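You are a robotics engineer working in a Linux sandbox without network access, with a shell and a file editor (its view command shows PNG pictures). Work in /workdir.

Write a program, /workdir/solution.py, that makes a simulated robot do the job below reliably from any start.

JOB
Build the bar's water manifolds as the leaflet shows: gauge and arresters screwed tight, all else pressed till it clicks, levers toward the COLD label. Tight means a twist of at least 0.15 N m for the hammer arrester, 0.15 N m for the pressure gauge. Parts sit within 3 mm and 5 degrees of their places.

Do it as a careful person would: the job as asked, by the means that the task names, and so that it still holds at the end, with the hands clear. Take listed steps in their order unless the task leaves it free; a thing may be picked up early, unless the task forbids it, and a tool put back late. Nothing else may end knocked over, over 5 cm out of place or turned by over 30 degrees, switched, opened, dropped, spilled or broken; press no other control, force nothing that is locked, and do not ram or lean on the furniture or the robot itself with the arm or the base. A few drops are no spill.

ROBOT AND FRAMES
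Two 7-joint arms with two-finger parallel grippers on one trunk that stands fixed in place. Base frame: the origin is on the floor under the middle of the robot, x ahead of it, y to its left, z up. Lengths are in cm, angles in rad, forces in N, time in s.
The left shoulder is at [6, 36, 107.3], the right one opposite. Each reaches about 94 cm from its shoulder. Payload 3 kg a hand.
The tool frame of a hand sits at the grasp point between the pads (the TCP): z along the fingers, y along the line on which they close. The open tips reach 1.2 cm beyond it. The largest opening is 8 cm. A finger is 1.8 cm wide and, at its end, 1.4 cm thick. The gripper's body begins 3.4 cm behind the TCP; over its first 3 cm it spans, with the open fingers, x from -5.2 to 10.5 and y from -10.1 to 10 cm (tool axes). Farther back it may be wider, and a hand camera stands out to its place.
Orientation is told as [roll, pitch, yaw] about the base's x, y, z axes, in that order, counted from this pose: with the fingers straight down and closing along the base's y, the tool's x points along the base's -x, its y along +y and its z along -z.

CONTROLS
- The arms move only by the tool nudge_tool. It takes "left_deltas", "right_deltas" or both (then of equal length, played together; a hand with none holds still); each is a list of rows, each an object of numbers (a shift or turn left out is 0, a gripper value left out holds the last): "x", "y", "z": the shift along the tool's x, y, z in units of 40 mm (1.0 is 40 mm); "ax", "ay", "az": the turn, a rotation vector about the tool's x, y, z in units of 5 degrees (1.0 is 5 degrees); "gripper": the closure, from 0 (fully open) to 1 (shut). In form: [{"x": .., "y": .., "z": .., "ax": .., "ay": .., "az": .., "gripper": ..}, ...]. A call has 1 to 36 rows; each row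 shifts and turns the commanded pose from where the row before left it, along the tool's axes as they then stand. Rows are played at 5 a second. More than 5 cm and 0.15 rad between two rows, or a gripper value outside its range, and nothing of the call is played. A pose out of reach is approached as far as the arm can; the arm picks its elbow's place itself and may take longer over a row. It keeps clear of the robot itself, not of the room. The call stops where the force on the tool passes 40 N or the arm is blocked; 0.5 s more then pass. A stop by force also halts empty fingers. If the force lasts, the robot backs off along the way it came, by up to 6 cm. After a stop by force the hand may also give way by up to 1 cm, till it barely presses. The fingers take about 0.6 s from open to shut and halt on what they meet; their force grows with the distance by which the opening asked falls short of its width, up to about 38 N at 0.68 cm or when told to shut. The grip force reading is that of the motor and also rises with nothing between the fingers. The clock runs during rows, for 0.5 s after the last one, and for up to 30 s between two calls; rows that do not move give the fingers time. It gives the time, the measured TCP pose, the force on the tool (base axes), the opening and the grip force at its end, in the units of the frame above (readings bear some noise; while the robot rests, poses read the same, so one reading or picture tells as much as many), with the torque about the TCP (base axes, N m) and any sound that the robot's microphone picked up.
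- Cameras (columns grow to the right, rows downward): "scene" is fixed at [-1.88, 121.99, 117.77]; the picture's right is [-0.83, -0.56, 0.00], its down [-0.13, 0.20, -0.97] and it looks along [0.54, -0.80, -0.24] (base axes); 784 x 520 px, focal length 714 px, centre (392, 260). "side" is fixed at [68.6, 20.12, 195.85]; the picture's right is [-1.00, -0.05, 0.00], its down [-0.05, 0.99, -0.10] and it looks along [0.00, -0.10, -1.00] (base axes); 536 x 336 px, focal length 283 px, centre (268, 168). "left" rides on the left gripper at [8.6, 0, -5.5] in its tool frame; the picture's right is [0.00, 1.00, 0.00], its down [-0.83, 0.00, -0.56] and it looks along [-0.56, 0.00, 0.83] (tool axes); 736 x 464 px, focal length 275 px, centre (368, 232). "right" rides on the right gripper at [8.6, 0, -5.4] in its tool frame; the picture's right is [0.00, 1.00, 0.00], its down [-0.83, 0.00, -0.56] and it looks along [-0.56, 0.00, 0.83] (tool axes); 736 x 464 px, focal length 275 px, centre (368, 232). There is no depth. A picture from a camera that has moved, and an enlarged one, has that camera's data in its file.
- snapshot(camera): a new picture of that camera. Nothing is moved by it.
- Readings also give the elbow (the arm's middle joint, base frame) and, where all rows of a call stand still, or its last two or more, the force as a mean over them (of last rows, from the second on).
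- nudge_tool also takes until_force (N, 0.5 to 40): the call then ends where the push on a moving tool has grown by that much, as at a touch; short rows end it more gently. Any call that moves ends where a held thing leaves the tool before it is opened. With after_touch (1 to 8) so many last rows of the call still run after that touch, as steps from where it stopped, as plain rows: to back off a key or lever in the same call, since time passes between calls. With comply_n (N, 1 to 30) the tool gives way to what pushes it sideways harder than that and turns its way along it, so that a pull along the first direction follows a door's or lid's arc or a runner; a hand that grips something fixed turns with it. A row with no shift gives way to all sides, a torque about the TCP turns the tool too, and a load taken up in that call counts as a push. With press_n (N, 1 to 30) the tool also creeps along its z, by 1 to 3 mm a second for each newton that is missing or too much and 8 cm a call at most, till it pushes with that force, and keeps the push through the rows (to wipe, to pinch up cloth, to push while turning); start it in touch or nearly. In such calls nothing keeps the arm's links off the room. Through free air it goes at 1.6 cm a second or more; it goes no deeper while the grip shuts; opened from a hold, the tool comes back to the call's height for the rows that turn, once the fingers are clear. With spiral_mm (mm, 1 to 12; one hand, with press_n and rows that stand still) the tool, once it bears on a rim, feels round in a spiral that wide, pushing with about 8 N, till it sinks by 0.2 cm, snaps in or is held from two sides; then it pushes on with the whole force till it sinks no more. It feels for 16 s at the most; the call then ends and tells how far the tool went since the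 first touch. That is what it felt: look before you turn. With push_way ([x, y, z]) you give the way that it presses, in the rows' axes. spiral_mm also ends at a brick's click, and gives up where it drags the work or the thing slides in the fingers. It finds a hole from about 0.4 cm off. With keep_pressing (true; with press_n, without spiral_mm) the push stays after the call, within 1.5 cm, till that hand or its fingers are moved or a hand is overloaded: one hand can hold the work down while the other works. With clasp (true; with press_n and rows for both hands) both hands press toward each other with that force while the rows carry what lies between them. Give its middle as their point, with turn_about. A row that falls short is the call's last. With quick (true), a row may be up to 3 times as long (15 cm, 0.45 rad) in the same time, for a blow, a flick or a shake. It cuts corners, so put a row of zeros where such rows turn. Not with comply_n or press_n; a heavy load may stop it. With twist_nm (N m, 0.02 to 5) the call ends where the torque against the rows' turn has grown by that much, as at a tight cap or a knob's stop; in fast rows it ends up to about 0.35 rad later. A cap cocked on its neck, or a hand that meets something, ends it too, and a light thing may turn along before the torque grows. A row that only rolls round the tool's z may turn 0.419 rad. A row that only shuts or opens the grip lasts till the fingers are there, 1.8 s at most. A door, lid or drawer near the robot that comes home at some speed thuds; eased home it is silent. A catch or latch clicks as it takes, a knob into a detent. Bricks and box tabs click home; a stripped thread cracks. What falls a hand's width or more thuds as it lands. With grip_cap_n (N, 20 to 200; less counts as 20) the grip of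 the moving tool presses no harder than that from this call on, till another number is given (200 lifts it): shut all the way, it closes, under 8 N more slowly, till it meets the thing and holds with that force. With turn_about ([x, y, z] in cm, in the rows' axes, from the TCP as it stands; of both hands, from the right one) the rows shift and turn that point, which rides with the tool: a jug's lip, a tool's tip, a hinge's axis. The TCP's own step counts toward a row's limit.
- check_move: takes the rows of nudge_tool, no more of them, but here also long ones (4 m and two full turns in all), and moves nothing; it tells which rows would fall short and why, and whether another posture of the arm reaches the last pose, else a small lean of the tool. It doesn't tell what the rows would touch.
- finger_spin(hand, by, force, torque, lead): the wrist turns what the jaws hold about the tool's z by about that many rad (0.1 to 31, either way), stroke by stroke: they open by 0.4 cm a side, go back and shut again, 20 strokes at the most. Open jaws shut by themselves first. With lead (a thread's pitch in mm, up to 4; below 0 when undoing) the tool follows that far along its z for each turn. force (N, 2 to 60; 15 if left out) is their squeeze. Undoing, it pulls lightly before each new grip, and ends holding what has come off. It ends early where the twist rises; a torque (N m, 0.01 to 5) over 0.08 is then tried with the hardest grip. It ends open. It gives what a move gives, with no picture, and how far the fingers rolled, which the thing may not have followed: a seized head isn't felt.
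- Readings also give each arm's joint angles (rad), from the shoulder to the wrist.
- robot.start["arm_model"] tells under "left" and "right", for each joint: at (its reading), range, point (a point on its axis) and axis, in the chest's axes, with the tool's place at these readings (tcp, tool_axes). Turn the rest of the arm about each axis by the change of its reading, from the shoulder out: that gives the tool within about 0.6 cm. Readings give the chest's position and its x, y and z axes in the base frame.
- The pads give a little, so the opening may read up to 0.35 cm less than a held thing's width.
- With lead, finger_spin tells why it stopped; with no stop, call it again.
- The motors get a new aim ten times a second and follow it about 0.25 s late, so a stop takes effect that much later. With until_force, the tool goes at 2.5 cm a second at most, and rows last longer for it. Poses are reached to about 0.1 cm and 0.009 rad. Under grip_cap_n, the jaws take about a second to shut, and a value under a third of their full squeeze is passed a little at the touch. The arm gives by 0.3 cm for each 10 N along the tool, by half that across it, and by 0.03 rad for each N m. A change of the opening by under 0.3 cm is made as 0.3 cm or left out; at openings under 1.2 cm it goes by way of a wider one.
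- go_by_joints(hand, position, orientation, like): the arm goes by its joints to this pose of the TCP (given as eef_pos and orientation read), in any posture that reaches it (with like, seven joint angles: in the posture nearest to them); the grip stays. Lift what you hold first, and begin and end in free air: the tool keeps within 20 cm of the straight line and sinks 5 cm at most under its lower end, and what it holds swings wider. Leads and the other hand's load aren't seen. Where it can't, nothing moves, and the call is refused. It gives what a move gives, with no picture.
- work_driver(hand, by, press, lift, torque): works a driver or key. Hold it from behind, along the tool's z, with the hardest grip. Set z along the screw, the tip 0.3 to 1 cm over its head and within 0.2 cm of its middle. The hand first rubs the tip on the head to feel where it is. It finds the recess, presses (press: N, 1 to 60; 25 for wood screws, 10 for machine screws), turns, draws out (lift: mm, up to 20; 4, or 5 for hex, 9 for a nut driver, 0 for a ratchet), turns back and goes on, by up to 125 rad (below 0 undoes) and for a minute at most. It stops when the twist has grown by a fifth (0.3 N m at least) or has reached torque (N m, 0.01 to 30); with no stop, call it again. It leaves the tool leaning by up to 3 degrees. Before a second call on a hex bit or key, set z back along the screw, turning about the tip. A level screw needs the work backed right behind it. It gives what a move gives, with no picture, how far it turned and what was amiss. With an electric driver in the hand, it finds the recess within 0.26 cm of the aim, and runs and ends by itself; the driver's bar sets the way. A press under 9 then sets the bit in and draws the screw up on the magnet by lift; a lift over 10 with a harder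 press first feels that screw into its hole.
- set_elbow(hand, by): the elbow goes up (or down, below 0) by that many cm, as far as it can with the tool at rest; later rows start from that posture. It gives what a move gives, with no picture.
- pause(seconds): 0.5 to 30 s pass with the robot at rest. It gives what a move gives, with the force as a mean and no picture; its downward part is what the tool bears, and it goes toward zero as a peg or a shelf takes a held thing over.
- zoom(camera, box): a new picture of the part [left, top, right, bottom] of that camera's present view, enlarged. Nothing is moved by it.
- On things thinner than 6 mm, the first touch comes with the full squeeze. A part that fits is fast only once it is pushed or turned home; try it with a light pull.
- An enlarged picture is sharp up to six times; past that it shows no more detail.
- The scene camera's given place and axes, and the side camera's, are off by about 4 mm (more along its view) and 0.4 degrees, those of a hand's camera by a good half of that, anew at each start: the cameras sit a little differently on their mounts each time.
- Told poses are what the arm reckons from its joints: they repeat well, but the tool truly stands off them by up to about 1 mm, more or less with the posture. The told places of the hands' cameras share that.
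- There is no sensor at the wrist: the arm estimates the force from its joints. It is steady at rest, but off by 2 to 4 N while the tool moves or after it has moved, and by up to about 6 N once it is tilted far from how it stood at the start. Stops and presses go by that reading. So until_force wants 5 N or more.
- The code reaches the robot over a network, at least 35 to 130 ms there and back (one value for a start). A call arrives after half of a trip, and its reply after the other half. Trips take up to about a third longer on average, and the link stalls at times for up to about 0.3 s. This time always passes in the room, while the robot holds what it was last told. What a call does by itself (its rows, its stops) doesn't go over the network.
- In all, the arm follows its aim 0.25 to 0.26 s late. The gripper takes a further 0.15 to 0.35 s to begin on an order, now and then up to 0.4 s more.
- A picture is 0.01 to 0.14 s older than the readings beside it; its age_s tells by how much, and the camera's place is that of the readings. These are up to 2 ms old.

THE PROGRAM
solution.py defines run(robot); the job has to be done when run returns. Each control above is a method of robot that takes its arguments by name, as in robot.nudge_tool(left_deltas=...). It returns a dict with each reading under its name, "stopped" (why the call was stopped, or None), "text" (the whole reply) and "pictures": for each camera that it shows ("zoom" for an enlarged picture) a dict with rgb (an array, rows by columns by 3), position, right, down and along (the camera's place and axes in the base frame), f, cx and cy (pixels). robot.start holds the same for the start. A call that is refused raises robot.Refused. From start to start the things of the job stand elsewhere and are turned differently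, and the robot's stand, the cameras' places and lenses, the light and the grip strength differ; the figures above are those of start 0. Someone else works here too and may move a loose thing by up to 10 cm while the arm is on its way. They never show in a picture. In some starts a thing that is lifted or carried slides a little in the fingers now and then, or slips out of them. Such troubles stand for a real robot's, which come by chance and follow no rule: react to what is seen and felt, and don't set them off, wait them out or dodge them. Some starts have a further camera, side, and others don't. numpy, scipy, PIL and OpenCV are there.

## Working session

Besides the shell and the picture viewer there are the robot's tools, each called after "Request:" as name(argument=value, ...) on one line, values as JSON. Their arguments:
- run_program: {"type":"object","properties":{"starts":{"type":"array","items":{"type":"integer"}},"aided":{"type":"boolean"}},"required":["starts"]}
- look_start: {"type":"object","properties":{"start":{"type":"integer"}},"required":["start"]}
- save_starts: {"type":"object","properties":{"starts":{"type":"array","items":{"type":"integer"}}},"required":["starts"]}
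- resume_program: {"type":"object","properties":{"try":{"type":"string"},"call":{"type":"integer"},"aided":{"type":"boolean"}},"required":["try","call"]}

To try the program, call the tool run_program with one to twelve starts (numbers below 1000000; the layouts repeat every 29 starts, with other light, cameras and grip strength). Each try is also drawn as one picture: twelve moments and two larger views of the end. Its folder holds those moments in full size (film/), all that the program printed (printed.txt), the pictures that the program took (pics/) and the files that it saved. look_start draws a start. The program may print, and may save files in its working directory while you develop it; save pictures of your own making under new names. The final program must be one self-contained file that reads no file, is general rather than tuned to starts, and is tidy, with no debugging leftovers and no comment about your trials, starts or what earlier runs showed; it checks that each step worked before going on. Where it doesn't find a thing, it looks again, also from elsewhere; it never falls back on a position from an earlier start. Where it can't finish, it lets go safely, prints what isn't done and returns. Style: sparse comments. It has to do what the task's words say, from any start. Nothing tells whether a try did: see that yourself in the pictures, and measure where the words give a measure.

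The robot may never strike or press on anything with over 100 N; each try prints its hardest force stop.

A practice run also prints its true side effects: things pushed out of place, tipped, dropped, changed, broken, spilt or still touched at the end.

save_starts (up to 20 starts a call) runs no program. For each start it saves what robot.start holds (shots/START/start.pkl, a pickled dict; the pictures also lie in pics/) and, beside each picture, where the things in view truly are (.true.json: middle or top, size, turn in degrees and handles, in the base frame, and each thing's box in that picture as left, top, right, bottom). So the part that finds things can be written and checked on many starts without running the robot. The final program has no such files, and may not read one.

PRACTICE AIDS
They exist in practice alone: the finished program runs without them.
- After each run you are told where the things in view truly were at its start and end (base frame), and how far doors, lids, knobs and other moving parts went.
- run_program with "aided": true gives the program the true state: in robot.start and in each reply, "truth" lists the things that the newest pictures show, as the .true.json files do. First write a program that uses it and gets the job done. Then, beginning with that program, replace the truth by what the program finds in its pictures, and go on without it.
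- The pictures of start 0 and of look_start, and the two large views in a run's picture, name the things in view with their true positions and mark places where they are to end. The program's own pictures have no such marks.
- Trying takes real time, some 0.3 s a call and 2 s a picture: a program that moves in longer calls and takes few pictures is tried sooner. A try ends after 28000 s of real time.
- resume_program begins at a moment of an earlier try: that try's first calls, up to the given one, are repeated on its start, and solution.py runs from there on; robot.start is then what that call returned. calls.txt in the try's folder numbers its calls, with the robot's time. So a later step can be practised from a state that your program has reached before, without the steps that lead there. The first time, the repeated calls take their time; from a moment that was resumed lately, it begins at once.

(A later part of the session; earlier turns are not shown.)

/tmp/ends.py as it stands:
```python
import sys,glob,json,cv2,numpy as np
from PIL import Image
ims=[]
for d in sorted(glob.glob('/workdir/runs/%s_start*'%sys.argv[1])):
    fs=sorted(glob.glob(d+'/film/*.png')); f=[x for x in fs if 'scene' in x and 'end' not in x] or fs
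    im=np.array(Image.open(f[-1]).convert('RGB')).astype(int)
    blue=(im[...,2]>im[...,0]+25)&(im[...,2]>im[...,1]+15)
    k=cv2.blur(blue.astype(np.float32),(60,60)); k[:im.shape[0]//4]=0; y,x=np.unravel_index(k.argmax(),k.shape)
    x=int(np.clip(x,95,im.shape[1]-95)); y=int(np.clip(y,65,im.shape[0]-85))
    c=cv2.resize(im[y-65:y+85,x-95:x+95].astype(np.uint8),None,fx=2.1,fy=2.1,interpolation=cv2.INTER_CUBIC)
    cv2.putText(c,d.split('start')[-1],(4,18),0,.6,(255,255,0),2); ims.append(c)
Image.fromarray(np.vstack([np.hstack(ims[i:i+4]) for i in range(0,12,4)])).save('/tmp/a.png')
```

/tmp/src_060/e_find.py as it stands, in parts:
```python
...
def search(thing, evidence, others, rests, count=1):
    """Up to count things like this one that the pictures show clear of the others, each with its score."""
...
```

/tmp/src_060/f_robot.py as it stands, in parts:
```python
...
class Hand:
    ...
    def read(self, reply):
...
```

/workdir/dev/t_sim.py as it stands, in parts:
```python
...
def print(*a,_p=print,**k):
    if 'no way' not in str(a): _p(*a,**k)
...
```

View /tmp/a.png

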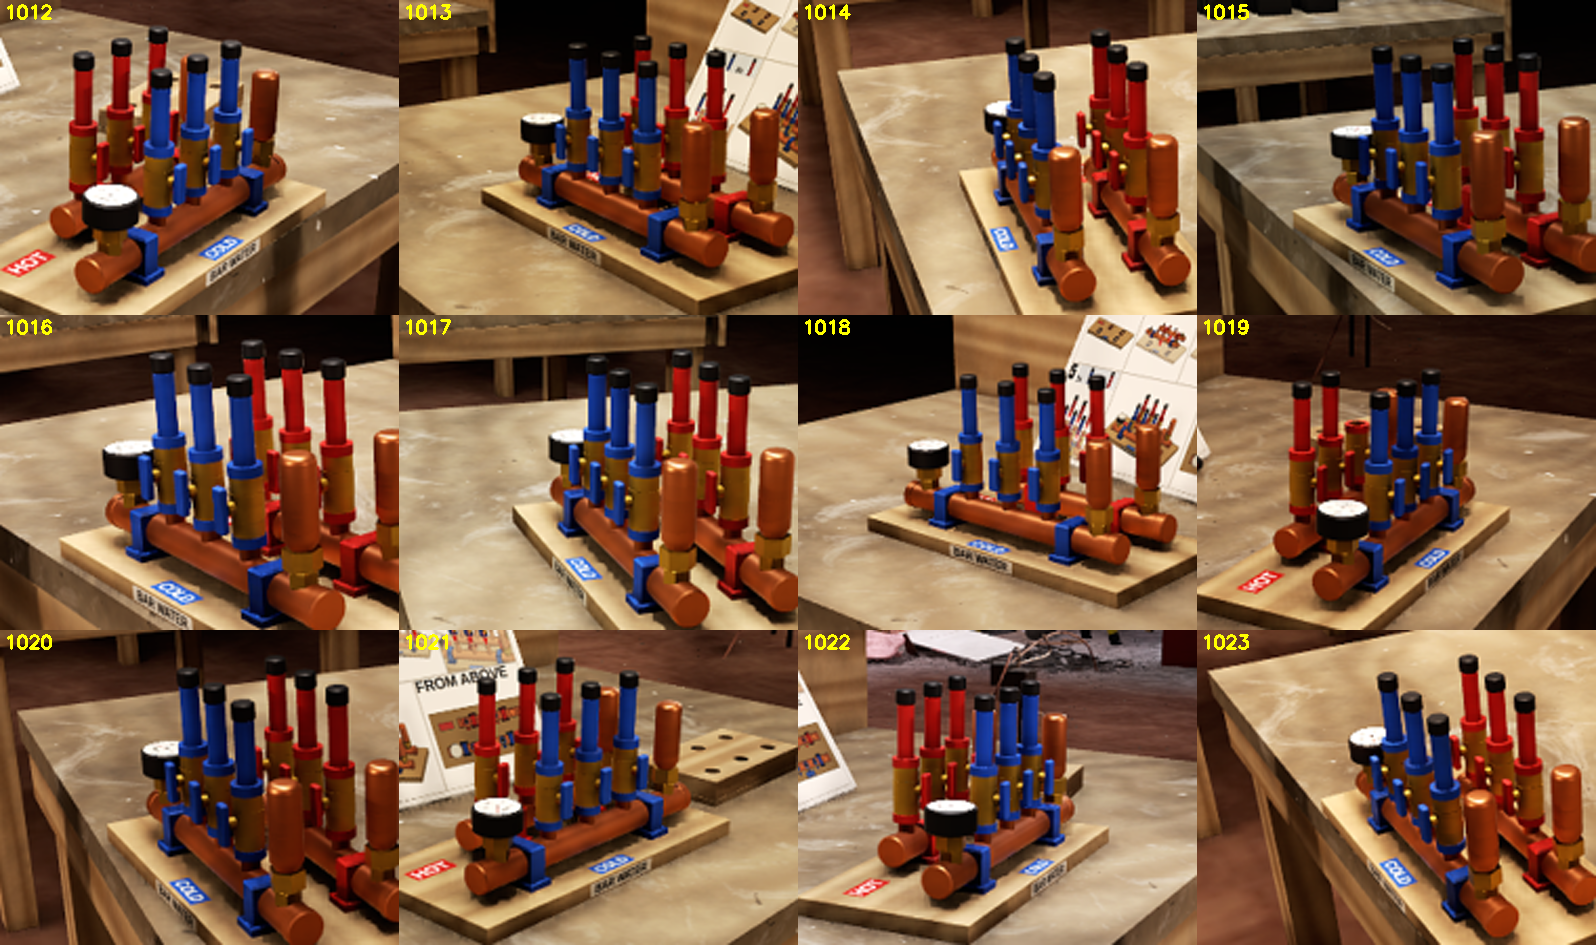

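Request:
run_program(starts=[1024,1026,1027,1028,1029,1030,1031,1033,1034,1036,1038,1040])

```text
start 1024: the program ran to its end; ended at 1503 s after 689 calls; force stops 0; side effects: none; picture: runs/062_start1024/film.png
truly, at the start (base frame, cm): manifold board middle [70.0, 5.0, 75.3], turned -90.0 degrees; hot manifold middle [93.3, 44.2, 75.8], turned -47.0 degrees; hot valve middle [67.6, 54.9, 75.1], turned -171.0 degrees; pipe stub middle [78.6, -24.1, 79.0], turned -53.0 degrees; hot valve middle [62.1, 42.5, 75.1], turned 81.0 degrees; pipe stub middle [77.4, -32.5, 79.0], turned -53.0 degrees; hot valve middle [47.6, 12.9, 75.1], turned 102.0 degrees; pipe stub middle [85.8, -33.7, 79.0], turned -53.0 degrees; hammer arrester middle [86.7, -5.5, 75.3], turned -86.0 degrees; cold manifold middle [51.9, -7.5, 77.3], turned 70.0 degrees; cold valve middle [86.6, 9.3, 75.1], turned 142.0 degrees; pipe stub middle [73.8, -27.7, 79.0], turned -53.0 degrees; cold valve middle [55.6, 50.5, 75.1], turned -135.0 degrees; pipe stub middle [82.2, -28.9, 79.0], turned -53.0 degrees; cold valve middle [75.8, 30.5, 75.1], turned -156.0 degrees; pipe stub middle [81.0, -37.3, 79.0], turned -53.0 degrees
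truly, at the end (base frame, cm): manifold board middle [62.4, 3.1, 75.3], turned -85.0 degrees; hot manifold middle [66.6, 0.2, 79.1], turned -86.0 degrees; hot valve middle [65.7, 3.3, 83.4], turned -85.0 degrees; pipe stub middle [65.9, 8.9, 88.6], turned -41.0 degrees; hot valve middle [65.3, 8.8, 83.4], turned -85.0 degrees; pipe stub middle [66.4, 3.4, 88.6], turned -56.0 degrees; hot valve middle [66.1, -2.1, 83.4], turned -85.0 degrees; pipe stub middle [66.8, -2.1, 88.6], turned -56.0 degrees; hammer arrester middle [67.3, -8.8, 84.5], turned -28.0 degrees; cold manifold middle [58.4, 2.8, 79.1], turned -86.0 degrees; cold valve middle [58.2, -2.8, 83.4], turned -85.0 degrees; pipe stub middle [57.9, 8.3, 88.6], turned -56.0 degrees; cold valve middle [57.3, 8.2, 83.4], turned -85.0 degrees; pipe stub middle [58.4, 2.8, 88.6], turned -55.0 degrees; cold valve middle [57.7, 2.7, 83.4], turned -84.0 degrees; pipe stub middle [58.8, -2.7, 88.6], turned -56.0 degrees
the cold manifold has to go the other way round
Both manifolds are built.

start 1026: the program ran to its end; ended at 1415 s after 628 calls; force stops 0; side effects: none; picture: runs/062_start1026/film.png
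truly, at the start (base frame, cm): manifold board middle [71.9, 4.7, 75.3], turned 90.0 degrees; hot manifold middle [78.0, 38.0, 77.3], turned -90.0 degrees; hot valve middle [60.5, 29.1, 75.1], turned -169.0 degrees; pipe stub middle [86.2, -23.9, 79.0], turned -96.0 degrees; hot valve middle [87.4, 20.1, 75.1], turned 43.0 degrees; pipe stub middle [79.7, -29.3, 79.0], turned -96.0 degrees; hot valve middle [50.7, 30.2, 75.1], turned 168.0 degrees; pipe stub middle [85.0, -35.8, 79.0], turned -96.0 degrees; hammer arrester middle [59.8, -19.7, 75.3], turned 96.0 degrees; cold manifold middle [57.0, 4.5, 77.3], turned -81.0 degrees; cold valve middle [65.1, 37.7, 75.1], turned 108.0 degrees; pipe stub middle [80.3, -23.3, 79.0], turned -96.0 degrees; cold valve middle [59.1, 45.5, 75.1], turned 19.0 degrees; pipe stub middle [85.6, -29.9, 79.0], turned -96.0 degrees; cold valve middle [87.3, 46.5, 75.1], turned 116.0 degrees; pipe stub middle [79.1, -35.2, 79.0], turned -96.0 degrees
truly, at the end (base frame, cm): manifold board middle [62.4, 2.6, 75.3], turned 91.0 degrees; hot manifold middle [58.3, 5.8, 79.1], turned 91.0 degrees; hot valve middle [59.0, -3.0, 83.4], turned 87.0 degrees; pipe stub middle [58.4, -3.0, 88.6], turned -89.0 degrees; hot valve middle [58.9, 8.0, 83.4], turned 92.0 degrees; pipe stub middle [58.3, 8.0, 88.6], turned -89.0 degrees; hot valve middle [59.0, 2.5, 83.4], turned 91.0 degrees; pipe stub middle [58.3, 2.5, 88.6], turned -89.0 degrees; hammer arrester middle [58.2, 14.7, 84.5], turned 136.0 degrees; cold manifold middle [66.4, 2.6, 79.1], turned 91.0 degrees; cold valve middle [67.1, -2.9, 83.4], turned 93.0 degrees; pipe stub middle [66.3, 8.1, 88.6], turned -89.0 degrees; cold valve middle [67.0, 2.6, 83.4], turned 91.0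 degrees; pipe stub middle [66.4, -2.9, 88.6], turned -89.0 degrees; cold valve middle [66.9, 8.1, 83.4], turned 91.0 degrees; pipe stub middle [66.4, 2.6, 88.6], turned -89.0 degrees
the arrester slipped out of the right hand
the fingers did not get down beside the cold valve
Both manifolds are built.

start 1027: the program ran to its end; ended at 1363 s after 618 calls; force stops 0; side effects: none; picture: runs/062_start1027/film.png
truly, at the start (base frame, cm): manifold board middle [69.0, -2.3, 75.3], turned -89.0 degrees; hot manifold middle [83.0, 9.1, 75.8], turned -90.0 degrees; hot valve middle [72.5, 24.7, 75.1], turned -18.0 degrees; pipe stub middle [78.0, -25.4, 79.0], turned -83.0 degrees; hot valve middle [61.3, 25.7, 75.1], turned -55.0 degrees; pipe stub middle [72.8, -32.2, 79.0], turned -83.0 degrees; hot valve middle [85.4, 38.9, 75.1], turned 36.0 degrees; pipe stub middle [79.6, -37.4, 79.0], turned -83.0 degrees; hammer arrester middle [61.3, -34.3, 75.3], turned 64.0 degrees; cold manifold middle [52.8, 2.3, 77.3], turned -92.0 degrees; cold valve middle [47.6, 21.0, 75.1], turned -91.0 degrees; pipe stub middle [72.1, -26.2, 79.0], turned -83.0 degrees; cold valve middle [62.3, 47.6, 75.1], turned -131.0 degrees; pipe stub middle [78.8, -31.4, 79.0], turned -83.0 degrees; cold valve middle [57.5, 33.1, 75.1], turned -86.0 degrees; pipe stub middle [73.6, -38.1, 79.0], turned -83.0 degrees
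truly, at the end (base frame, cm): manifold board middle [68.9, -2.3, 75.3], turned -89.0 degrees; hot manifold middle [72.9, -5.5, 79.1], turned -89.0 degrees; hot valve middle [72.2, -2.3, 83.4], turned -90.0 degrees; pipe stub middle [72.9, -2.3, 88.6], turned -89.0 degrees; hot valve middle [72.2, 3.2, 83.4], turned -90.0 degrees; pipe stub middle [72.8, 3.2, 88.6], turned -89.0 degrees; hot valve middle [72.3, -7.8, 83.4], turned -89.0 degrees; pipe stub middle [73.0, -7.8, 88.6], turned -89.0 degrees; hammer arrester middle [73.0, -14.5, 84.5], turned -62.0 degrees; cold manifold middle [64.9, -2.4, 79.1], turned -89.0 degrees; cold valve middle [64.2, 3.1, 83.4], turned -88.0 degrees; pipe stub middle [64.8, 3.1, 88.6], turned -90.0 degrees; cold valve middle [64.3, -7.9, 83.4], turned -87.0 degrees; pipe stub middle [64.9, -2.4, 88.6], turned -89.0 degrees; cold valve middle [64.2, -2.4, 83.4], turned -90.0 degrees; pipe stub middle [64.9, -7.9, 88.6], turned -89.0 degrees
the cold manifold has been moved
Both manifolds are built.

start 1028: the program ran to its end; ended at 1428 s after 611 calls; force stops 0; side effects: none; picture: runs/062_start1028/film.png
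truly, at the start (base frame, cm): manifold board middle [72.6, 4.2, 75.3], turned -95.0 degrees; hot manifold middle [73.9, 38.6, 75.8], turned -105.0 degrees; hot valve middle [58.3, 29.1, 75.1], turned 129.0 degrees; pipe stub middle [82.8, -19.3, 79.0], turned -91.0 degrees; hot valve middle [61.7, 49.5, 75.1], turned -2.0 degrees; pipe stub middle [76.7, -25.3, 79.0], turned -91.0 degrees; hot valve middle [49.8, 19.2, 75.1], turned 62.0 degrees; pipe stub middle [82.7, -31.3, 79.0], turned -91.0 degrees; hammer arrester middle [65.7, -21.4, 75.3], turned -128.0 degrees; cold manifold middle [55.2, -11.7, 77.3], turned -86.0 degrees; cold valve middle [52.4, 38.2, 75.1], turned 139.0 degrees; pipe stub middle [76.8, -19.3, 79.0], turned -91.0 degrees; cold valve middle [56.3, 9.9, 75.1], turned -94.0 degrees; pipe stub middle [82.7, -25.3, 79.0], turned -91.0 degrees; cold valve middle [86.2, 27.6, 75.1], turned 82.0 degrees; pipe stub middle [76.7, -31.3, 79.0], turned -91.0 degrees
truly, at the end (base frame, cm): manifold board middle [59.8, 3.9, 75.3], turned -98.0 degrees; hot manifold middle [63.4, 0.1, 79.1], turned -98.0 degrees; hot valve middle [63.9, 8.9, 83.4], turned -97.0 degrees; pipe stub middle [63.8, 3.3, 88.6], turned -83.0 degrees; hot valve middle [62.4, -2.0, 83.4], turned -97.0 degrees; pipe stub middle [64.5, 8.8, 88.6], turned -98.0 degrees; hot valve middle [63.2, 3.4, 83.4], turned -99.0 degrees; pipe stub middle [63.1, -2.1, 88.6], turned -97.0 degrees; hammer arrester middle [54.2, -7.7, 84.5], turned -79.0 degrees; cold manifold middle [55.9, 4.4, 79.1], turned -98.0 degrees; cold valve middle [54.5, -1.0, 83.4], turned -96.0 degrees; pipe stub middle [56.6, 9.9, 88.6], turned -68.0 degrees; cold valve middle [56.0, 9.9, 83.4], turned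 -98.0 degrees; pipe stub middle [55.2, -1.0, 88.6], turned -83.0 degrees; cold valve middle [55.3, 4.5, 83.4], turned -97.0 degrees; pipe stub middle [55.9, 4.4, 88.6], turned -98.0 degrees
the gauge is not where it was
the arrester has been moved
Both manifolds are built.

start 1029: the program ran to its end; ended at 1530 s after 694 calls; force stops 0; side effects: none; picture: runs/062_start1029/film.png
truly, at the start (base frame, cm): manifold board middle [70.0, 5.0, 75.3], turned -90.0 degrees; hot manifold middle [86.2, 39.4, 75.8], turned 134.0 degrees; hot valve middle [85.1, 18.3, 75.1], turned 178.0 degrees; pipe stub middle [75.6, -20.2, 79.0], turned -105.0 degrees; hot valve middle [59.5, 51.6, 75.1], turned 96.0 degrees; pipe stub middle [68.2, -24.5, 79.0], turned -105.0 degrees; hot valve middle [65.4, 28.1, 75.1], turned -141.0 degrees; pipe stub middle [72.4, -31.8, 79.0], turned -105.0 degrees; hammer arrester middle [92.8, -29.7, 75.3], turned -97.0 degrees; cold manifold middle [53.0, 23.4, 77.3], turned 104.0 degrees; cold valve middle [85.2, 8.8, 75.1], turned 179.0 degrees; pipe stub middle [69.8, -18.7, 79.0], turned -105.0 degrees; cold valve middle [69.0, 54.1, 75.1], turned 140.0 degrees; pipe stub middle [74.0, -26.0, 79.0], turned -105.0 degrees; cold valve middle [69.6, 34.3, 75.1], turned -73.0 degrees; pipe stub middle [66.7, -30.3, 79.0], turned -105.0 degrees
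truly, at the end (base frame, cm): manifold board middle [56.3, 6.8, 75.3], turned -89.0 degrees; hot manifold middle [60.4, 3.6, 79.1], turned -89.0 degrees; hot valve middle [59.8, 1.4, 83.4], turned -88.0 degrees; pipe stub middle [60.3, 6.9, 88.6], turned -104.0 degrees; hot valve middle [59.7, 6.9, 83.4], turned -88.0 degrees; pipe stub middle [60.5, 1.4, 88.6], turned -104.0 degrees; hot valve middle [59.6, 12.4, 83.4], turned -88.0 degrees; pipe stub middle [60.2, 12.4, 88.6], turned -104.0 degrees; hammer arrester middle [60.6, -5.3, 84.5], turned -21.0 degrees; cold manifold middle [52.3, 6.7, 79.1], turned -89.0 degrees; cold valve middle [51.7, 6.7, 83.4], turned -88.0 degrees; pipe stub middle [52.2, 12.2, 88.6], turned -103.0 degrees; cold valve middle [51.6, 12.2, 83.4], turned -90.0 degrees; pipe stub middle [52.4, 6.7, 88.6], turned -104.0 degrees; cold valve middle [51.8, 1.3, 83.4], turned -91.0 degrees; pipe stub middle [52.5, 1.3, 88.6], turned -104.0 degrees
the cold manifold has to go the other way round
Both manifolds are built.

start 1030: the program ran to its end; ended at 1366 s after 623 calls; force stops 0; side effects: none; picture: runs/062_start1030/film.png
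truly, at the start (base frame, cm): manifold board middle [73.5, 2.6, 75.3], turned -80.0 degrees; hot manifold middle [91.9, 36.5, 75.8], turned -1.0 degrees; hot valve middle [46.3, 9.4, 75.1], turned 75.0 degrees; pipe stub middle [77.8, -24.5, 79.0], turned -60.0 degrees; hot valve middle [64.6, 31.2, 75.1], turned 29.0 degrees; pipe stub middle [75.6, -32.7, 79.0], turned -60.0 degrees; hot valve middle [57.2, 36.0, 75.1], turned -14.0 degrees; pipe stub middle [83.8, -34.9, 79.0], turned -60.0 degrees; hammer arrester middle [48.8, -11.4, 75.3], turned -147.0 degrees; cold manifold middle [55.6, 9.9, 77.3], turned -82.0 degrees; cold valve middle [51.6, 51.5, 75.1], turned 61.0 degrees; pipe stub middle [72.6, -27.5, 79.0], turned -60.0 degrees; cold valve middle [84.6, 27.9, 75.1], turned 158.0 degrees; pipe stub middle [80.8, -29.7, 79.0], turned -60.0 degrees; cold valve middle [61.2, 49.0, 75.1], turned -158.0 degrees; pipe stub middle [78.6, -37.9, 79.0], turned -60.0 degrees
truly, at the end (base frame, cm): manifold board middle [63.5, 0.8, 75.3], turned -79.0 degrees; hot manifold middle [68.1, -1.6, 79.1], turned -79.0 degrees; hot valve middle [65.7, 6.8, 83.4], turned -78.0 degrees; pipe stub middle [66.4, 6.9, 88.6], turned -64.0 degrees; hot valve middle [66.8, 1.4, 83.4], turned -78.0 degrees; pipe stub middle [67.4, 1.6, 88.6], turned -64.0 degrees; hot valve middle [67.9, -4.0, 83.4], turned -78.0 degrees; pipe stub middle [68.5, -3.8, 88.6], turned -64.0 degrees; hammer arrester middle [61.9, -12.0, 84.5], turned 72.0 degrees; cold manifold middle [59.6, 0.0, 79.1], turned -79.0 degrees; cold valve middle [59.0, -0.1, 83.4], turned -79.0 degrees; pipe stub middle [58.5, 5.4, 88.6], turned -64.0 degrees; cold valve middle [57.9, 5.2, 83.4], turned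 -78.0 degrees; pipe stub middle [59.5, 0.0, 88.6], turned -64.0 degrees; cold valve middle [60.0, -5.5, 83.4], turned -79.0 degrees; pipe stub middle [60.6, -5.4, 88.6], turned -64.0 degrees
Both manifolds are built.

start 1031: the program ran to its end; ended at 1467 s after 663 calls; force stops 0; side effects: none; picture: runs/062_start1031/film.png
truly, at the start (base frame, cm): manifold board middle [71.1, -1.2, 75.3], turned 93.0 degrees; hot manifold middle [61.5, 46.8, 75.8], turned -11.0 degrees; hot valve middle [50.1, 34.7, 75.1], turned 12.0 degrees; pipe stub middle [76.7, -29.1, 79.0], turned -88.0 degrees; hot valve middle [85.3, 10.6, 75.1], turned 135.0 degrees; pipe stub middle [70.9, -35.4, 79.0], turned -88.0 degrees; hot valve middle [49.6, 24.5, 75.1], turned -171.0 degrees; pipe stub middle [77.1, -41.1, 79.0], turned -88.0 degrees; hammer arrester middle [56.1, -50.0, 75.3], turned 166.0 degrees; cold manifold middle [52.7, -2.0, 77.3], turned -72.0 degrees; cold valve middle [83.0, 23.3, 75.1], turned 29.0 degrees; pipe stub middle [70.7, -29.4, 79.0], turned -88.0 degrees; cold valve middle [67.8, 33.9, 75.1], turned 36.0 degrees; pipe stub middle [76.9, -35.1, 79.0], turned -88.0 degrees; cold valve middle [64.9, 21.8, 75.1], turned -93.0 degrees; pipe stub middle [71.1, -41.4, 79.0], turned -88.0 degrees
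truly, at the end (base frame, cm): manifold board middle [65.4, -1.2, 75.3], turned 90.0 degrees; hot manifold middle [61.4, 2.0, 79.1], turned 90.0 degrees; hot valve middle [62.0, 4.2, 83.4], turned 91.0 degrees; pipe stub middle [61.4, 4.2, 88.6], turned -89.0 degrees; hot valve middle [62.1, -6.8, 83.4], turned 91.0 degrees; pipe stub middle [61.4, -1.3, 88.6], turned -90.0 degrees; hot valve middle [62.0, -1.2, 83.4], turned 91.0 degrees; pipe stub middle [61.5, -6.8, 88.6], turned -90.0 degrees; hammer arrester middle [61.3, 10.9, 84.5], turned -82.0 degrees; cold manifold middle [69.4, -1.2, 79.1], turned 90.0 degrees; cold valve middle [70.0, 4.3, 83.4], turned 90.0 degrees; pipe stub middle [69.4, 4.3, 88.6], turned -89.0 degrees; cold valve middle [70.1, -6.7, 83.4], turned 92.0 degrees; pipe stub middle [69.4, -1.2, 88.6], turned -90.0 degrees; cold valve middle [70.0, -1.2, 83.4], turned 90.0 degrees; pipe stub middle [69.5, -6.7, 88.6], turned -88.0 degrees
something is in the way under the arrester
something is in the way under the arrester
something is in the way under the arrester
something is in the way under the arrester
the cold valve slipped out of the left hand
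Both manifolds are built.

start 1033: the program ran to its end; ended at 1428 s after 671 calls; force stops 0; side effects: none; picture: runs/062_start1033/film.png
truly, at the start (base frame, cm): manifold board middle [69.8, -2.7, 75.3], turned -83.0 degrees; hot manifold middle [93.5, 25.1, 75.8], turned 21.0 degrees; hot valve middle [53.9, 19.3, 75.1], turned 25.0 degrees; pipe stub middle [79.3, -30.2, 79.0], turned -75.0 degrees; hot valve middle [65.7, 46.6, 75.1], turned 11.0 degrees; pipe stub middle [75.0, -37.5, 79.0], turned -75.0 degrees; hot valve middle [52.9, 31.9, 75.1], turned -84.0 degrees; pipe stub middle [82.3, -41.8, 79.0], turned -75.0 degrees; hammer arrester middle [89.3, -43.9, 75.3], turned 62.0 degrees; cold manifold middle [50.1, -20.6, 77.3], turned -89.0 degrees; cold valve middle [49.9, 8.9, 75.1], turned -180.0 degrees; pipe stub middle [73.5, -31.7, 79.0], turned -75.0 degrees; cold valve middle [74.4, 26.0, 75.1], turned -140.0 degrees; pipe stub middle [80.8, -36.0, 79.0], turned -75.0 degrees; cold valve middle [63.7, 24.3, 75.1], turned 63.0 degrees; pipe stub middle [76.5, -43.3, 79.0], turned -75.0 degrees
truly, at the end (base frame, cm): manifold board middle [66.0, -4.3, 75.3], turned -81.0 degrees; hot manifold middle [70.4, -6.9, 79.1], turned -81.0 degrees; hot valve middle [70.1, -9.3, 83.4], turned -81.0 degrees; pipe stub middle [69.1, 1.7, 88.6], turned -82.0 degrees; hot valve middle [69.3, -3.8, 83.4], turned -81.0 degrees; pipe stub middle [69.9, -3.7, 88.6], turned -81.0 degrees; hot valve middle [68.5, 1.6, 83.4], turned -82.0 degrees; pipe stub middle [70.7, -9.1, 88.6], turned -82.0 degrees; hammer arrester middle [63.9, -17.0, 84.5], turned -86.0 degrees; cold manifold middle [62.0, -4.9, 79.1], turned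 -81.0 degrees; cold valve middle [60.6, 0.4, 83.4], turned -82.0 degrees; pipe stub middle [61.2, 0.5, 88.6], turned -81.0 degrees; cold valve middle [61.4, -5.0, 83.4], turned -82.0 degrees; pipe stub middle [62.0, -4.9, 88.6], turned -81.0 degrees; cold valve middle [62.2, -10.4, 83.4], turned -83.0 degrees; pipe stub middle [62.9, -10.4, 88.6], turned -81.0 degrees
the cold valve slipped out of the left hand
the cold stub slipped out of the right hand
Both manifolds are built.

start 1034: the program ran to its end; ended at 1319 s after 606 calls; force stops 0; side effects: none; picture: runs/062_start1034/film.png
truly, at the start (base frame, cm): manifold board middle [69.4, 5.7, 75.3], turned -90.0 degrees; hot manifold middle [80.4, 50.7, 75.8], turned -140.0 degrees; hot valve middle [84.8, -2.5, 75.1], turned -24.0 degrees; pipe stub middle [83.6, -25.7, 79.0], turned -109.0 degrees; hot valve middle [52.4, 20.2, 75.1], turned -142.0 degrees; pipe stub middle [75.9, -29.4, 79.0], turned -109.0 degrees; hot valve middle [61.9, 32.8, 75.1], turned -100.0 degrees; pipe stub middle [79.6, -37.0, 79.0], turned -109.0 degrees; hammer arrester middle [62.6, -42.5, 75.3], turned 24.0 degrees; cold manifold middle [55.6, -2.5, 77.3], turned 93.0 degrees; cold valve middle [52.3, 41.3, 75.1], turned 95.0 degrees; pipe stub middle [77.9, -23.7, 79.0], turned -109.0 degrees; cold valve middle [61.1, 55.6, 75.1], turned 15.0 degrees; pipe stub middle [81.6, -31.3, 79.0], turned -109.0 degrees; cold valve middle [77.9, 35.4, 75.1], turned -84.0 degrees; pipe stub middle [73.9, -35.0, 79.0], turned -109.0 degrees
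truly, at the end (base frame, cm): manifold board middle [63.5, 2.6, 75.3], turned -85.0 degrees; hot manifold middle [67.8, -0.3, 79.1], turned -85.0 degrees; hot valve middle [66.3, 8.4, 83.4], turned -84.0 degrees; pipe stub middle [68.0, -2.5, 88.6], turned -115.0 degrees; hot valve middle [66.8, 2.9, 83.4], turned -86.0 degrees; pipe stub middle [66.9, 8.4, 88.6], turned -115.0 degrees; hot valve middle [67.3, -2.6, 83.4], turned -84.0 degrees; pipe stub middle [67.4, 2.9, 88.6], turned -115.0 degrees; hammer arrester middle [68.6, -9.2, 84.5], turned -77.0 degrees; cold manifold middle [59.5, 2.2, 79.1], turned -85.0 degrees; cold valve middle [59.4, -3.3, 83.4], turned -85.0 degrees; pipe stub middle [59.0, 7.7, 88.6], turned -85.0 degrees; cold valve middle [58.9, 2.1, 83.4], turned -86.0 degrees; pipe stub middle [59.5, 2.2, 88.6], turned -115.0 degrees; cold valve middle [58.4, 7.6, 83.4], turned -84.0 degrees; pipe stub middle [60.0, -3.3, 88.6], turned -114.0 degrees
the cold manifold has to go the other way round
the arrester has been moved
Both manifolds are built.

start 1036: the program ran to its end; ended at 1508 s after 686 calls; force stops 1, the hardest at 44 N; side effects: none; picture: runs/062_start1036/film.png
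truly, at the start (base frame, cm): manifold board middle [71.6, 10.1, 75.3], turned -89.0 degrees; hot manifold middle [85.8, 13.4, 75.8], turned 91.0 degrees; hot valve middle [57.8, 32.4, 75.1], turned -99.0 degrees; pipe stub middle [80.5, -18.2, 79.0], turned -88.0 degrees; hot valve middle [63.1, 40.5, 75.2], turned -160.0 degrees; pipe stub middle [74.7, -24.4, 79.0], turned -88.0 degrees; hot valve middle [68.9, 53.9, 75.1], turned 171.0 degrees; pipe stub middle [80.9, -30.2, 79.0], turned -88.0 degrees; hammer arrester middle [62.7, -11.9, 75.3], turned 10.0 degrees; cold manifold middle [54.4, 7.9, 77.3], turned 101.0 degrees; cold valve middle [87.2, 44.7, 75.1], turned 79.0 degrees; pipe stub middle [74.5, -18.4, 79.0], turned -88.0 degrees; cold valve middle [68.6, 39.4, 75.2], turned -28.0 degrees; pipe stub middle [80.7, -24.2, 79.0], turned -88.0 degrees; cold valve middle [60.4, 50.4, 75.1], turned -54.0 degrees; pipe stub middle [74.9, -30.4, 79.0], turned -88.0 degrees
truly, at the end (base frame, cm): manifold board middle [57.8, 8.1, 75.3], turned -89.0 degrees; hot manifold middle [61.8, 4.9, 79.1], turned -89.0 degrees; hot valve middle [61.1, 13.7, 83.4], turned -89.0 degrees; pipe stub middle [91.1, 4.4, 74.9], turned 179.0 degrees; hot valve middle [61.2, 8.2, 83.4], turned -88.0 degrees; pipe stub middle [61.7, 13.7, 88.6], turned -60.0 degrees; hot valve middle [61.2, 2.7, 83.4], turned -89.0 degrees; pipe stub middle [61.8, 8.2, 88.6], turned -89.0 degrees; hammer arrester middle [54.0, -4.1, 84.5], turned -70.0 degrees; cold manifold middle [53.8, 8.1, 79.1], turned -89.0 degrees; cold valve middle [53.2, 8.1, 83.4], turned -88.0 degrees; pipe stub middle [53.7, 13.6, 88.6], turned -89.0 degrees; cold valve middle [53.1, 13.6, 83.4], turned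 -89.0 degrees; pipe stub middle [53.8, 8.1, 88.6], turned -89.0 degrees; cold valve middle [53.2, 2.6, 83.4], turned -88.0 degrees; pipe stub middle [53.9, 2.6, 88.6], turned -89.0 degrees
the hot manifold does not sit in the left hand as it should
the hot manifold does not sit in the left hand as it should
the hot manifold does not sit in the left hand as it should
the hot manifold does not sit in the left hand as it should
the cold manifold has to go the other way round
the cold valve has been moved
the hot stub slipped out of the right hand
no way to go on with cold stub or hot stub
no way to go on with cold stub or hot stub
no way to go on with cold stub or hot stub
Not done: 1 x hot stub not fitted

start 1038: the program ran to its end; ended at 1356 s after 623 calls; force stops 0; side effects: none; picture: runs/062_start1038/film.png
truly, at the start (base frame, cm): manifold board middle [67.4, 7.3, 75.3], turned -96.0 degrees; hot manifold middle [76.2, 49.7, 75.8], turned 112.0 degrees; hot valve middle [85.2, 17.3, 75.1], turned -63.0 degrees; pipe stub middle [80.2, -17.5, 79.0], turned -100.0 degrees; hot valve middle [86.9, 42.1, 75.1], turned -46.0 degrees; pipe stub middle [73.3, -22.4, 79.0], turned -100.0 degrees; hot valve middle [63.9, 56.9, 75.1], turned 78.0 degrees; pipe stub middle [78.2, -29.3, 79.0], turned -100.0 degrees; hammer arrester middle [60.8, -31.8, 75.3], turned 1.0 degrees; cold manifold middle [51.6, 12.1, 77.3], turned -97.0 degrees; cold valve middle [54.1, 47.7, 75.1], turned -115.0 degrees; pipe stub middle [74.3, -16.5, 79.0], turned -100.0 degrees; cold valve middle [68.4, 34.5, 75.1], turned 59.0 degrees; pipe stub middle [79.2, -23.4, 79.0], turned -100.0 degrees; cold valve middle [57.6, 38.4, 75.1], turned 76.0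 degrees; pipe stub middle [72.3, -28.3, 79.0], turned -100.0 degrees
truly, at the end (base frame, cm): manifold board middle [57.6, 7.4, 75.3], turned -94.0 degrees; hot manifold middle [61.4, 3.9, 79.1], turned -94.0 degrees; hot valve middle [61.0, 7.1, 83.4], turned -93.0 degrees; pipe stub middle [61.6, 7.1, 88.6], turned -94.0 degrees; hot valve middle [61.4, 12.6, 83.4], turned -93.0 degrees; pipe stub middle [62.0, 12.6, 88.6], turned -94.0 degrees; hot valve middle [60.6, 1.7, 83.4], turned -95.0 degrees; pipe stub middle [61.2, 1.6, 88.6], turned -94.0 degrees; hammer arrester middle [52.7, -4.5, 84.5], turned -52.0 degrees; cold manifold middle [53.6, 7.7, 79.1], turned -94.0 degrees; cold valve middle [52.6, 2.2, 83.4], turned -93.0 degrees; pipe stub middle [54.0, 13.1, 88.6], turned -94.0 degrees; cold valve middle [53.0, 7.7, 83.4], turned -96.0 degrees; pipe stub middle [53.6, 7.7, 88.6], turned -94.0 degrees; cold valve middle [53.4, 13.2, 83.4], turned -94.0 degrees; pipe stub middle [53.2, 2.2, 88.6], turned -94.0 degrees
the hot manifold has been moved
Both manifolds are built.

start 1040: the program ran to its end; ended at 1303 s after 574 calls; force stops 0; side effects: none; picture: runs/062_start1040/film.png
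truly, at the start (base frame, cm): manifold board middle [66.2, 12.4, 75.3], turned -90.0 degrees; hot manifold middle [79.0, 43.8, 75.8], turned -152.0 degrees; hot valve middle [86.2, 14.6, 75.1], turned -138.0 degrees; pipe stub middle [75.1, -12.2, 79.0], turned -80.0 degrees; hot valve middle [47.8, 18.3, 75.1], turned -15.0 degrees; pipe stub middle [70.3, -19.1, 79.0], turned -80.0 degrees; hot valve middle [55.5, 36.4, 75.1], turned 148.0 degrees; pipe stub middle [77.2, -24.0, 79.0], turned -80.0 degrees; hammer arrester middle [68.5, -39.4, 75.3], turned -20.0 degrees; cold manifold middle [53.9, 10.9, 77.3], turned -91.0 degrees; cold valve middle [85.4, 27.0, 75.1], turned -53.0 degrees; pipe stub middle [69.2, -13.2, 79.0], turned -80.0 degrees; cold valve middle [56.6, 43.1, 75.1], turned -36.0 degrees; pipe stub middle [76.2, -18.1, 79.0], turned -80.0 degrees; cold valve middle [59.6, 59.0, 75.1], turned -40.0 degrees; pipe stub middle [71.3, -25.0, 79.0], turned -80.0 degrees
truly, at the end (base frame, cm): manifold board middle [52.7, 10.8, 75.3], turned -86.0 degrees; hot manifold middle [56.9, 7.8, 79.1], turned -86.0 degrees; hot valve middle [55.7, 16.5, 83.4], turned -85.0 degrees; pipe stub middle [56.3, 16.5, 88.6], turned -86.0 degrees; hot valve middle [56.4, 5.6, 83.4], turned -87.0 degrees; pipe stub middle [56.7, 11.0, 88.6], turned -87.0 degrees; hot valve middle [56.1, 11.0, 83.4], turned -85.0 degrees; pipe stub middle [57.1, 5.6, 88.6], turned -72.0 degrees; hammer arrester middle [57.5, -1.1, 84.5], turned -55.0 degrees; cold manifold middle [48.7, 10.5, 79.1], turned -86.0 degrees; cold valve middle [47.7, 16.0, 83.4], turned -86.0 degrees; pipe stub middle [48.3, 16.0, 88.6], turned -86.0 degrees; cold valve middle [48.5, 5.0,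 83.4], turned -86.0 degrees; pipe stub middle [48.7, 10.5, 88.6], turned -86.0 degrees; cold valve middle [48.1, 10.5, 83.4], turned -87.0 degrees; pipe stub middle [49.1, 5.0, 88.6], turned -71.0 degrees
Both manifolds are built.
```

```bash
cd /workdir; cat > /tmp/drops.py <<'E'
import re,glob,numpy as np,pickle
np.set_printoptions(precision=0,suppress=True)
num=lambda s:np.array([float(x) for x in re.findall(r'-?\d+\.?\d*',s)])
out=[]
for f in sorted(glob.glob('/workdir/runs/0*/log.txt')):
    L=open(f).read().split('\n'); mv=None; pos=None; inj=False; t0=0
    for i,l in enumerate(L):
        m=re.search(r'^\s*\d+\s+(\S+) MOVE (\w+) (.*?) \[(.*?)\] -> \[(.*?)\]',l)
        if m: mv=m; inj=False; t0=None; phase='carry'
        m=re.search(r'^\s*\d+\s+(\S+)\s+nudge_ \w \d+ .*?\[(-?\d[^\]]*)\] F .* w (\S+)',l)
        if m:
            pos=num(m[2]); t=float(m[1])
            if t0 is None and float(m[3])<2.7 and mv: t0=t
        if 'INJECT' in l: inj=True
        if 'in hand' in l: phase='hover'
        if 'lower:' in l: phase='lowered'
        m=re.search(r'!! the (.*) slipped',l)
        if m and mv and ('stub' in m[1] or 'arrester' in m[1]):
            end=None
            for k in L[i:i+120]:
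                e=re.search(r'locate %s \[[^\]]*\] (\w*) *\[(.*?)\]'%m[1],k)
                if e and e[1]!='LOST': end=(e[1],num(e[2])); break
                if 'MOVE' in k or 'nowhere' in k: break
            out.append((f.split('/')[-2],m[1],inj,phase,num(mv[4]),num(mv[5]),pos,end,t-(t0 or t)))
pickle.dump(out,open('/tmp/drops.pkl','wb'))
for o in out:
    if 'stub' in o[1]:
        r,k,inj,ph,a,b,p,e,dt=o
        print(r.replace('start',''),k[0],'I' if inj else 'n',ph[:3],'t%.0f'%dt,'from',a[:2],'to',b,'at',p,'togoal %.0f'%np.linalg.norm((p-b)[:2]),'->',(e[0][:1],e[1],'d',(e[1]-p)[:2]) if e else None)
print(len(out))
E
python /tmp/drops.py | sed 's/array//g; s/[(),]//g; s/\.\]/]/g; s/\. / /g; s/  */ /g' | cut -c1-140
```

```text
028_14 h I car t8 from [ 68 -24] to [61 2 84] at [61 2 95] togoal 0 -> None
028_3 h I car t7 from [ 83 -33] to [ 75 -11 84] at [ 75 -11 96] togoal 0 -> 'S' [ 75 -11 89] 'd' [0 0]
028_3 c I car t4 from [ 85 -39] to [66 -0 84] at [ 77 -39 87] togoal 40 -> 'S' [ 81 -39 81] 'd' [4 0]
028_3 c I car t5 from [ 81 -39] to [66 -0 84] at [ 67 -40 90] togoal 39 -> 'S' [ 65 -39 75] 'd' [-2 1]
029_35 c n car t2 from [ 72 -37] to [63 -9 84] at [ 72 -37 90] togoal 29 -> 'S' [ 72 -37 79] 'd' [ 0 -0]
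030_33 h n car t5 from [ 76 -36] to [66 -3 84] at [ 78 -11 91] togoal 14 -> '' [ 89 -13 75] 'd' [11 -2]
030_33 c n car t5 from [ 79 -31] to [58 2 84] at [ 79 -11 89] togoal 25 -> '' [ 86 -18 75] 'd' [ 7 -7]
035_37 c n car t3 from [ 77 -24] to [48 18 84] at [ 77 -24 92] togoal 51 -> 'S' [ 77 -24 79] 'd' [-0 -0]
035_37 c n car t3 from [ 82 -13] to [48 18 84] at [ 81 -11 87] togoal 43 -> 'S' [ 82 -13 79] 'd' [ 2 -2]
035_41 h n car t3 from [ 73 -32] to [73 -8 84] at [ 67 -27 92] togoal 20 -> '' [ 63 -30 75] 'd' [-4 -3]
035_50 h n car t6 from [ 81 -30] to [58 16 84] at [70 -1 90] togoal 21 -> '' [74 -9 75] 'd' [ 4 -8]
042_73 h n car t5 from [ 84 -35] to [66 7 84] at [ 80 -11 93] togoal 22 -> '' [ 80 -15 78] 'd' [ 0 -4]
042_76 h n car t3 from [ 79 -30] to [70 -4 84] at [ 79 -27 87] togoal 25 -> 'S' [ 79 -30 79] 'd' [-0 -3]
043_80 h n car t6 from [ 76 -36] to [66 9 84] at [ 72 3 102] togoal 9 -> '' [75 0 78] 'd' [ 2 -2]
043_88 h n low t48 from [ 83 -26] to [58 13 84] at [59 13 94] togoal 0 -> '' [72 13 75] 'd' [13 0]
043_88 h n low t46 from [ 85 -14] to [58 13 84] at [58 13 94] togoal 0 -> '' [70 18 75] 'd' [11 5]
043_91 h n car t3 from [ 76 -36] to [66 3 84] at [ 76 -36 93] togoal 40 -> 'S' [ 76 -36 79] 'd' [0 0]
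045_89 c n car t4 from [ 73 -40] to [63 -1 84] at [ 80 -30 87] togoal 34 -> '' [ 79 -27 75] 'd' [-1 3]
045_89 c n car t6 from [ 60 -54] to [63 -1 84] at [ 58 -6 102] togoal 7 -> None
045_98 h n car t6 from [ 80 -29] to [57 10 84] at [72 2 94] togoal 18 -> '' [81 -1 75] 'd' [ 8 -2]
046_102 c n car t3 from [ 73 -28] to [59 5 84] at [ 72 -25 92] togoal 33 -> 'S' [ 73 -27 79] 'd' [ 1 -3]
046_102 c n car t3 from [ 81 -30] to [60 -0 84] at [ 81 -25 87] togoal 33 -> 'S' [ 81 -30 79] 'd' [ 0 -5]
047_120 h n car t5 from [ 82 -25] to [64 6 84] at [75 -1 92] togoal 13 -> '' [77 -9 75] 'd' [ 2 -8]
047_137 c n car t4 from [70 18] to [67 -3 84] at [ 69 12 101] togoal 15 -> 'S' [69 11 76] 'd' [-0 -1]
052_1004 h n car t5 from [ 75 -37] to [70 -4 84] at [77 -8 95] togoal 9 -> '' [ 81 -15 75] 'd' [ 4 -7]
053_195 h n car t3 from [ 75 -24] to [62 9 84] at [ 75 -21 87] togoal 32 -> 'S' [ 75 -24 79] 'd' [-0 -4]
053_195 h n car t5 from [ 75 -24] to [62 9 84] at [67 6 96] togoal 5 -> '' [70 12 75] 'd' [3 6]
060_321 c n car t4 from [ 67 -47] to [ 64 -12 84] at [ 58 -31 89] togoal 20 -> '' [ 59 -35 78] 'd' [ 1 -4]
060_341 c n car t3 from [ 76 -30] to [58 3 84] at [ 76 -26 87] togoal 34 -> 'S' [ 76 -30 79] 'd' [ 0 -4]
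060_341 h n car t5 from [ 76 -36] to [66 -3 84] at [ 81 -19 89] togoal 22 -> '' [ 80 -16 75] 'd' [-0 3]
060_341 h n car t4 from [ 62 -42] to [ 62 -42 74] at [ 64 -44 78] togoal 3 -> '' [ 62 -41 75] 'd' [-2 3]
63
```

View /workdir/runs/062_start1036/film.png

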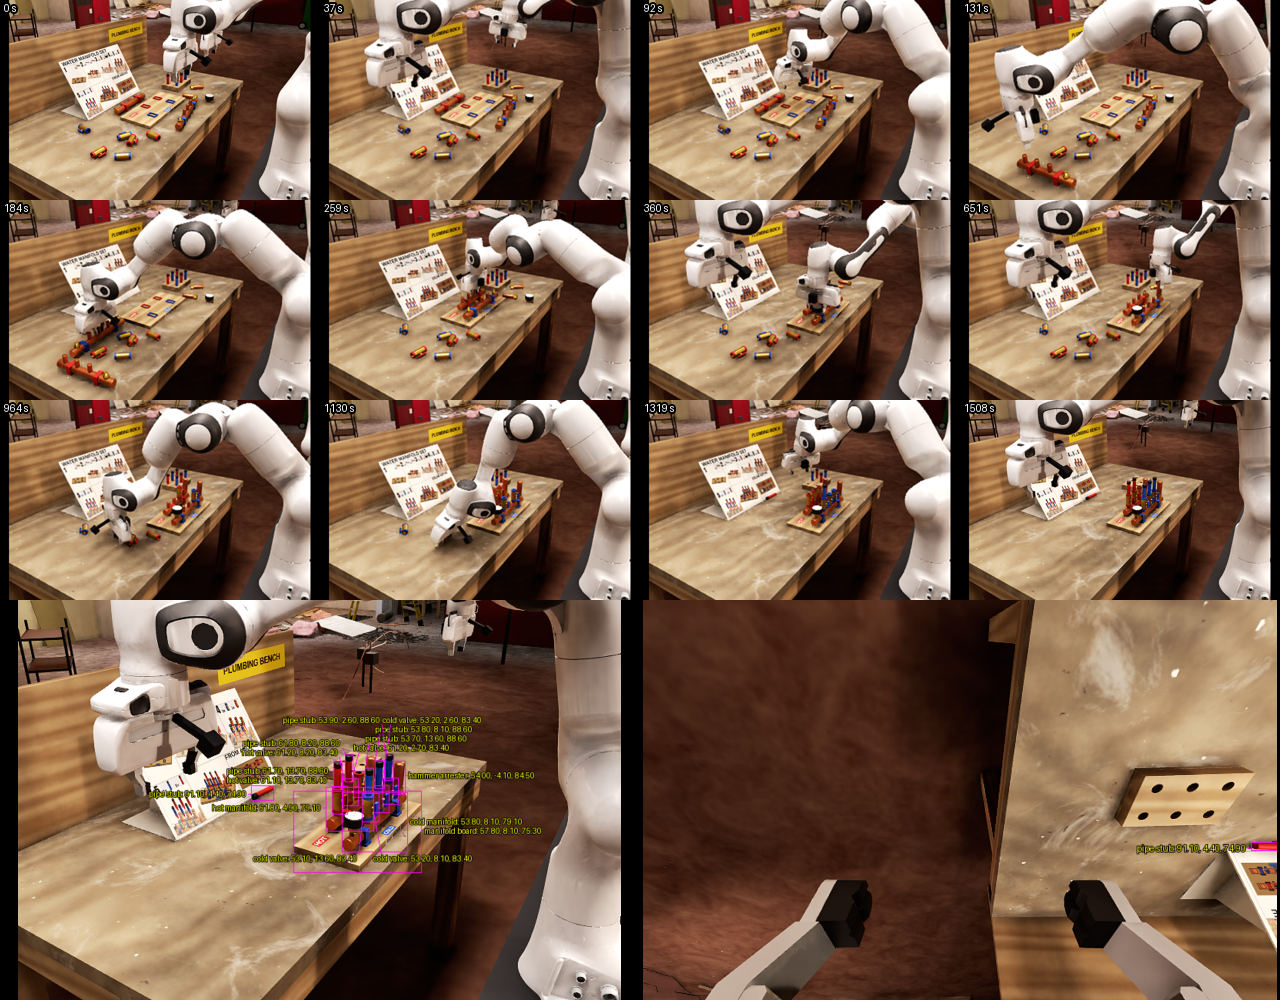

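```bash
cd /workdir; cmp solution.py dev/solution_061.py && echo same; wc -l solution.py; ls src; python /tmp/ends.py 062; ls -la /tmp/a.png
```

```text
same
2100 solution.py
a_geo.py
b_arm.py
c_fit.py
d_parts.py
e_find.py
f_robot.py
g_plan.py
h_rig.py
i_job.py
-rw-r--r-- 1 agent agent 1788939 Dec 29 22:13 /tmp/a.png
```

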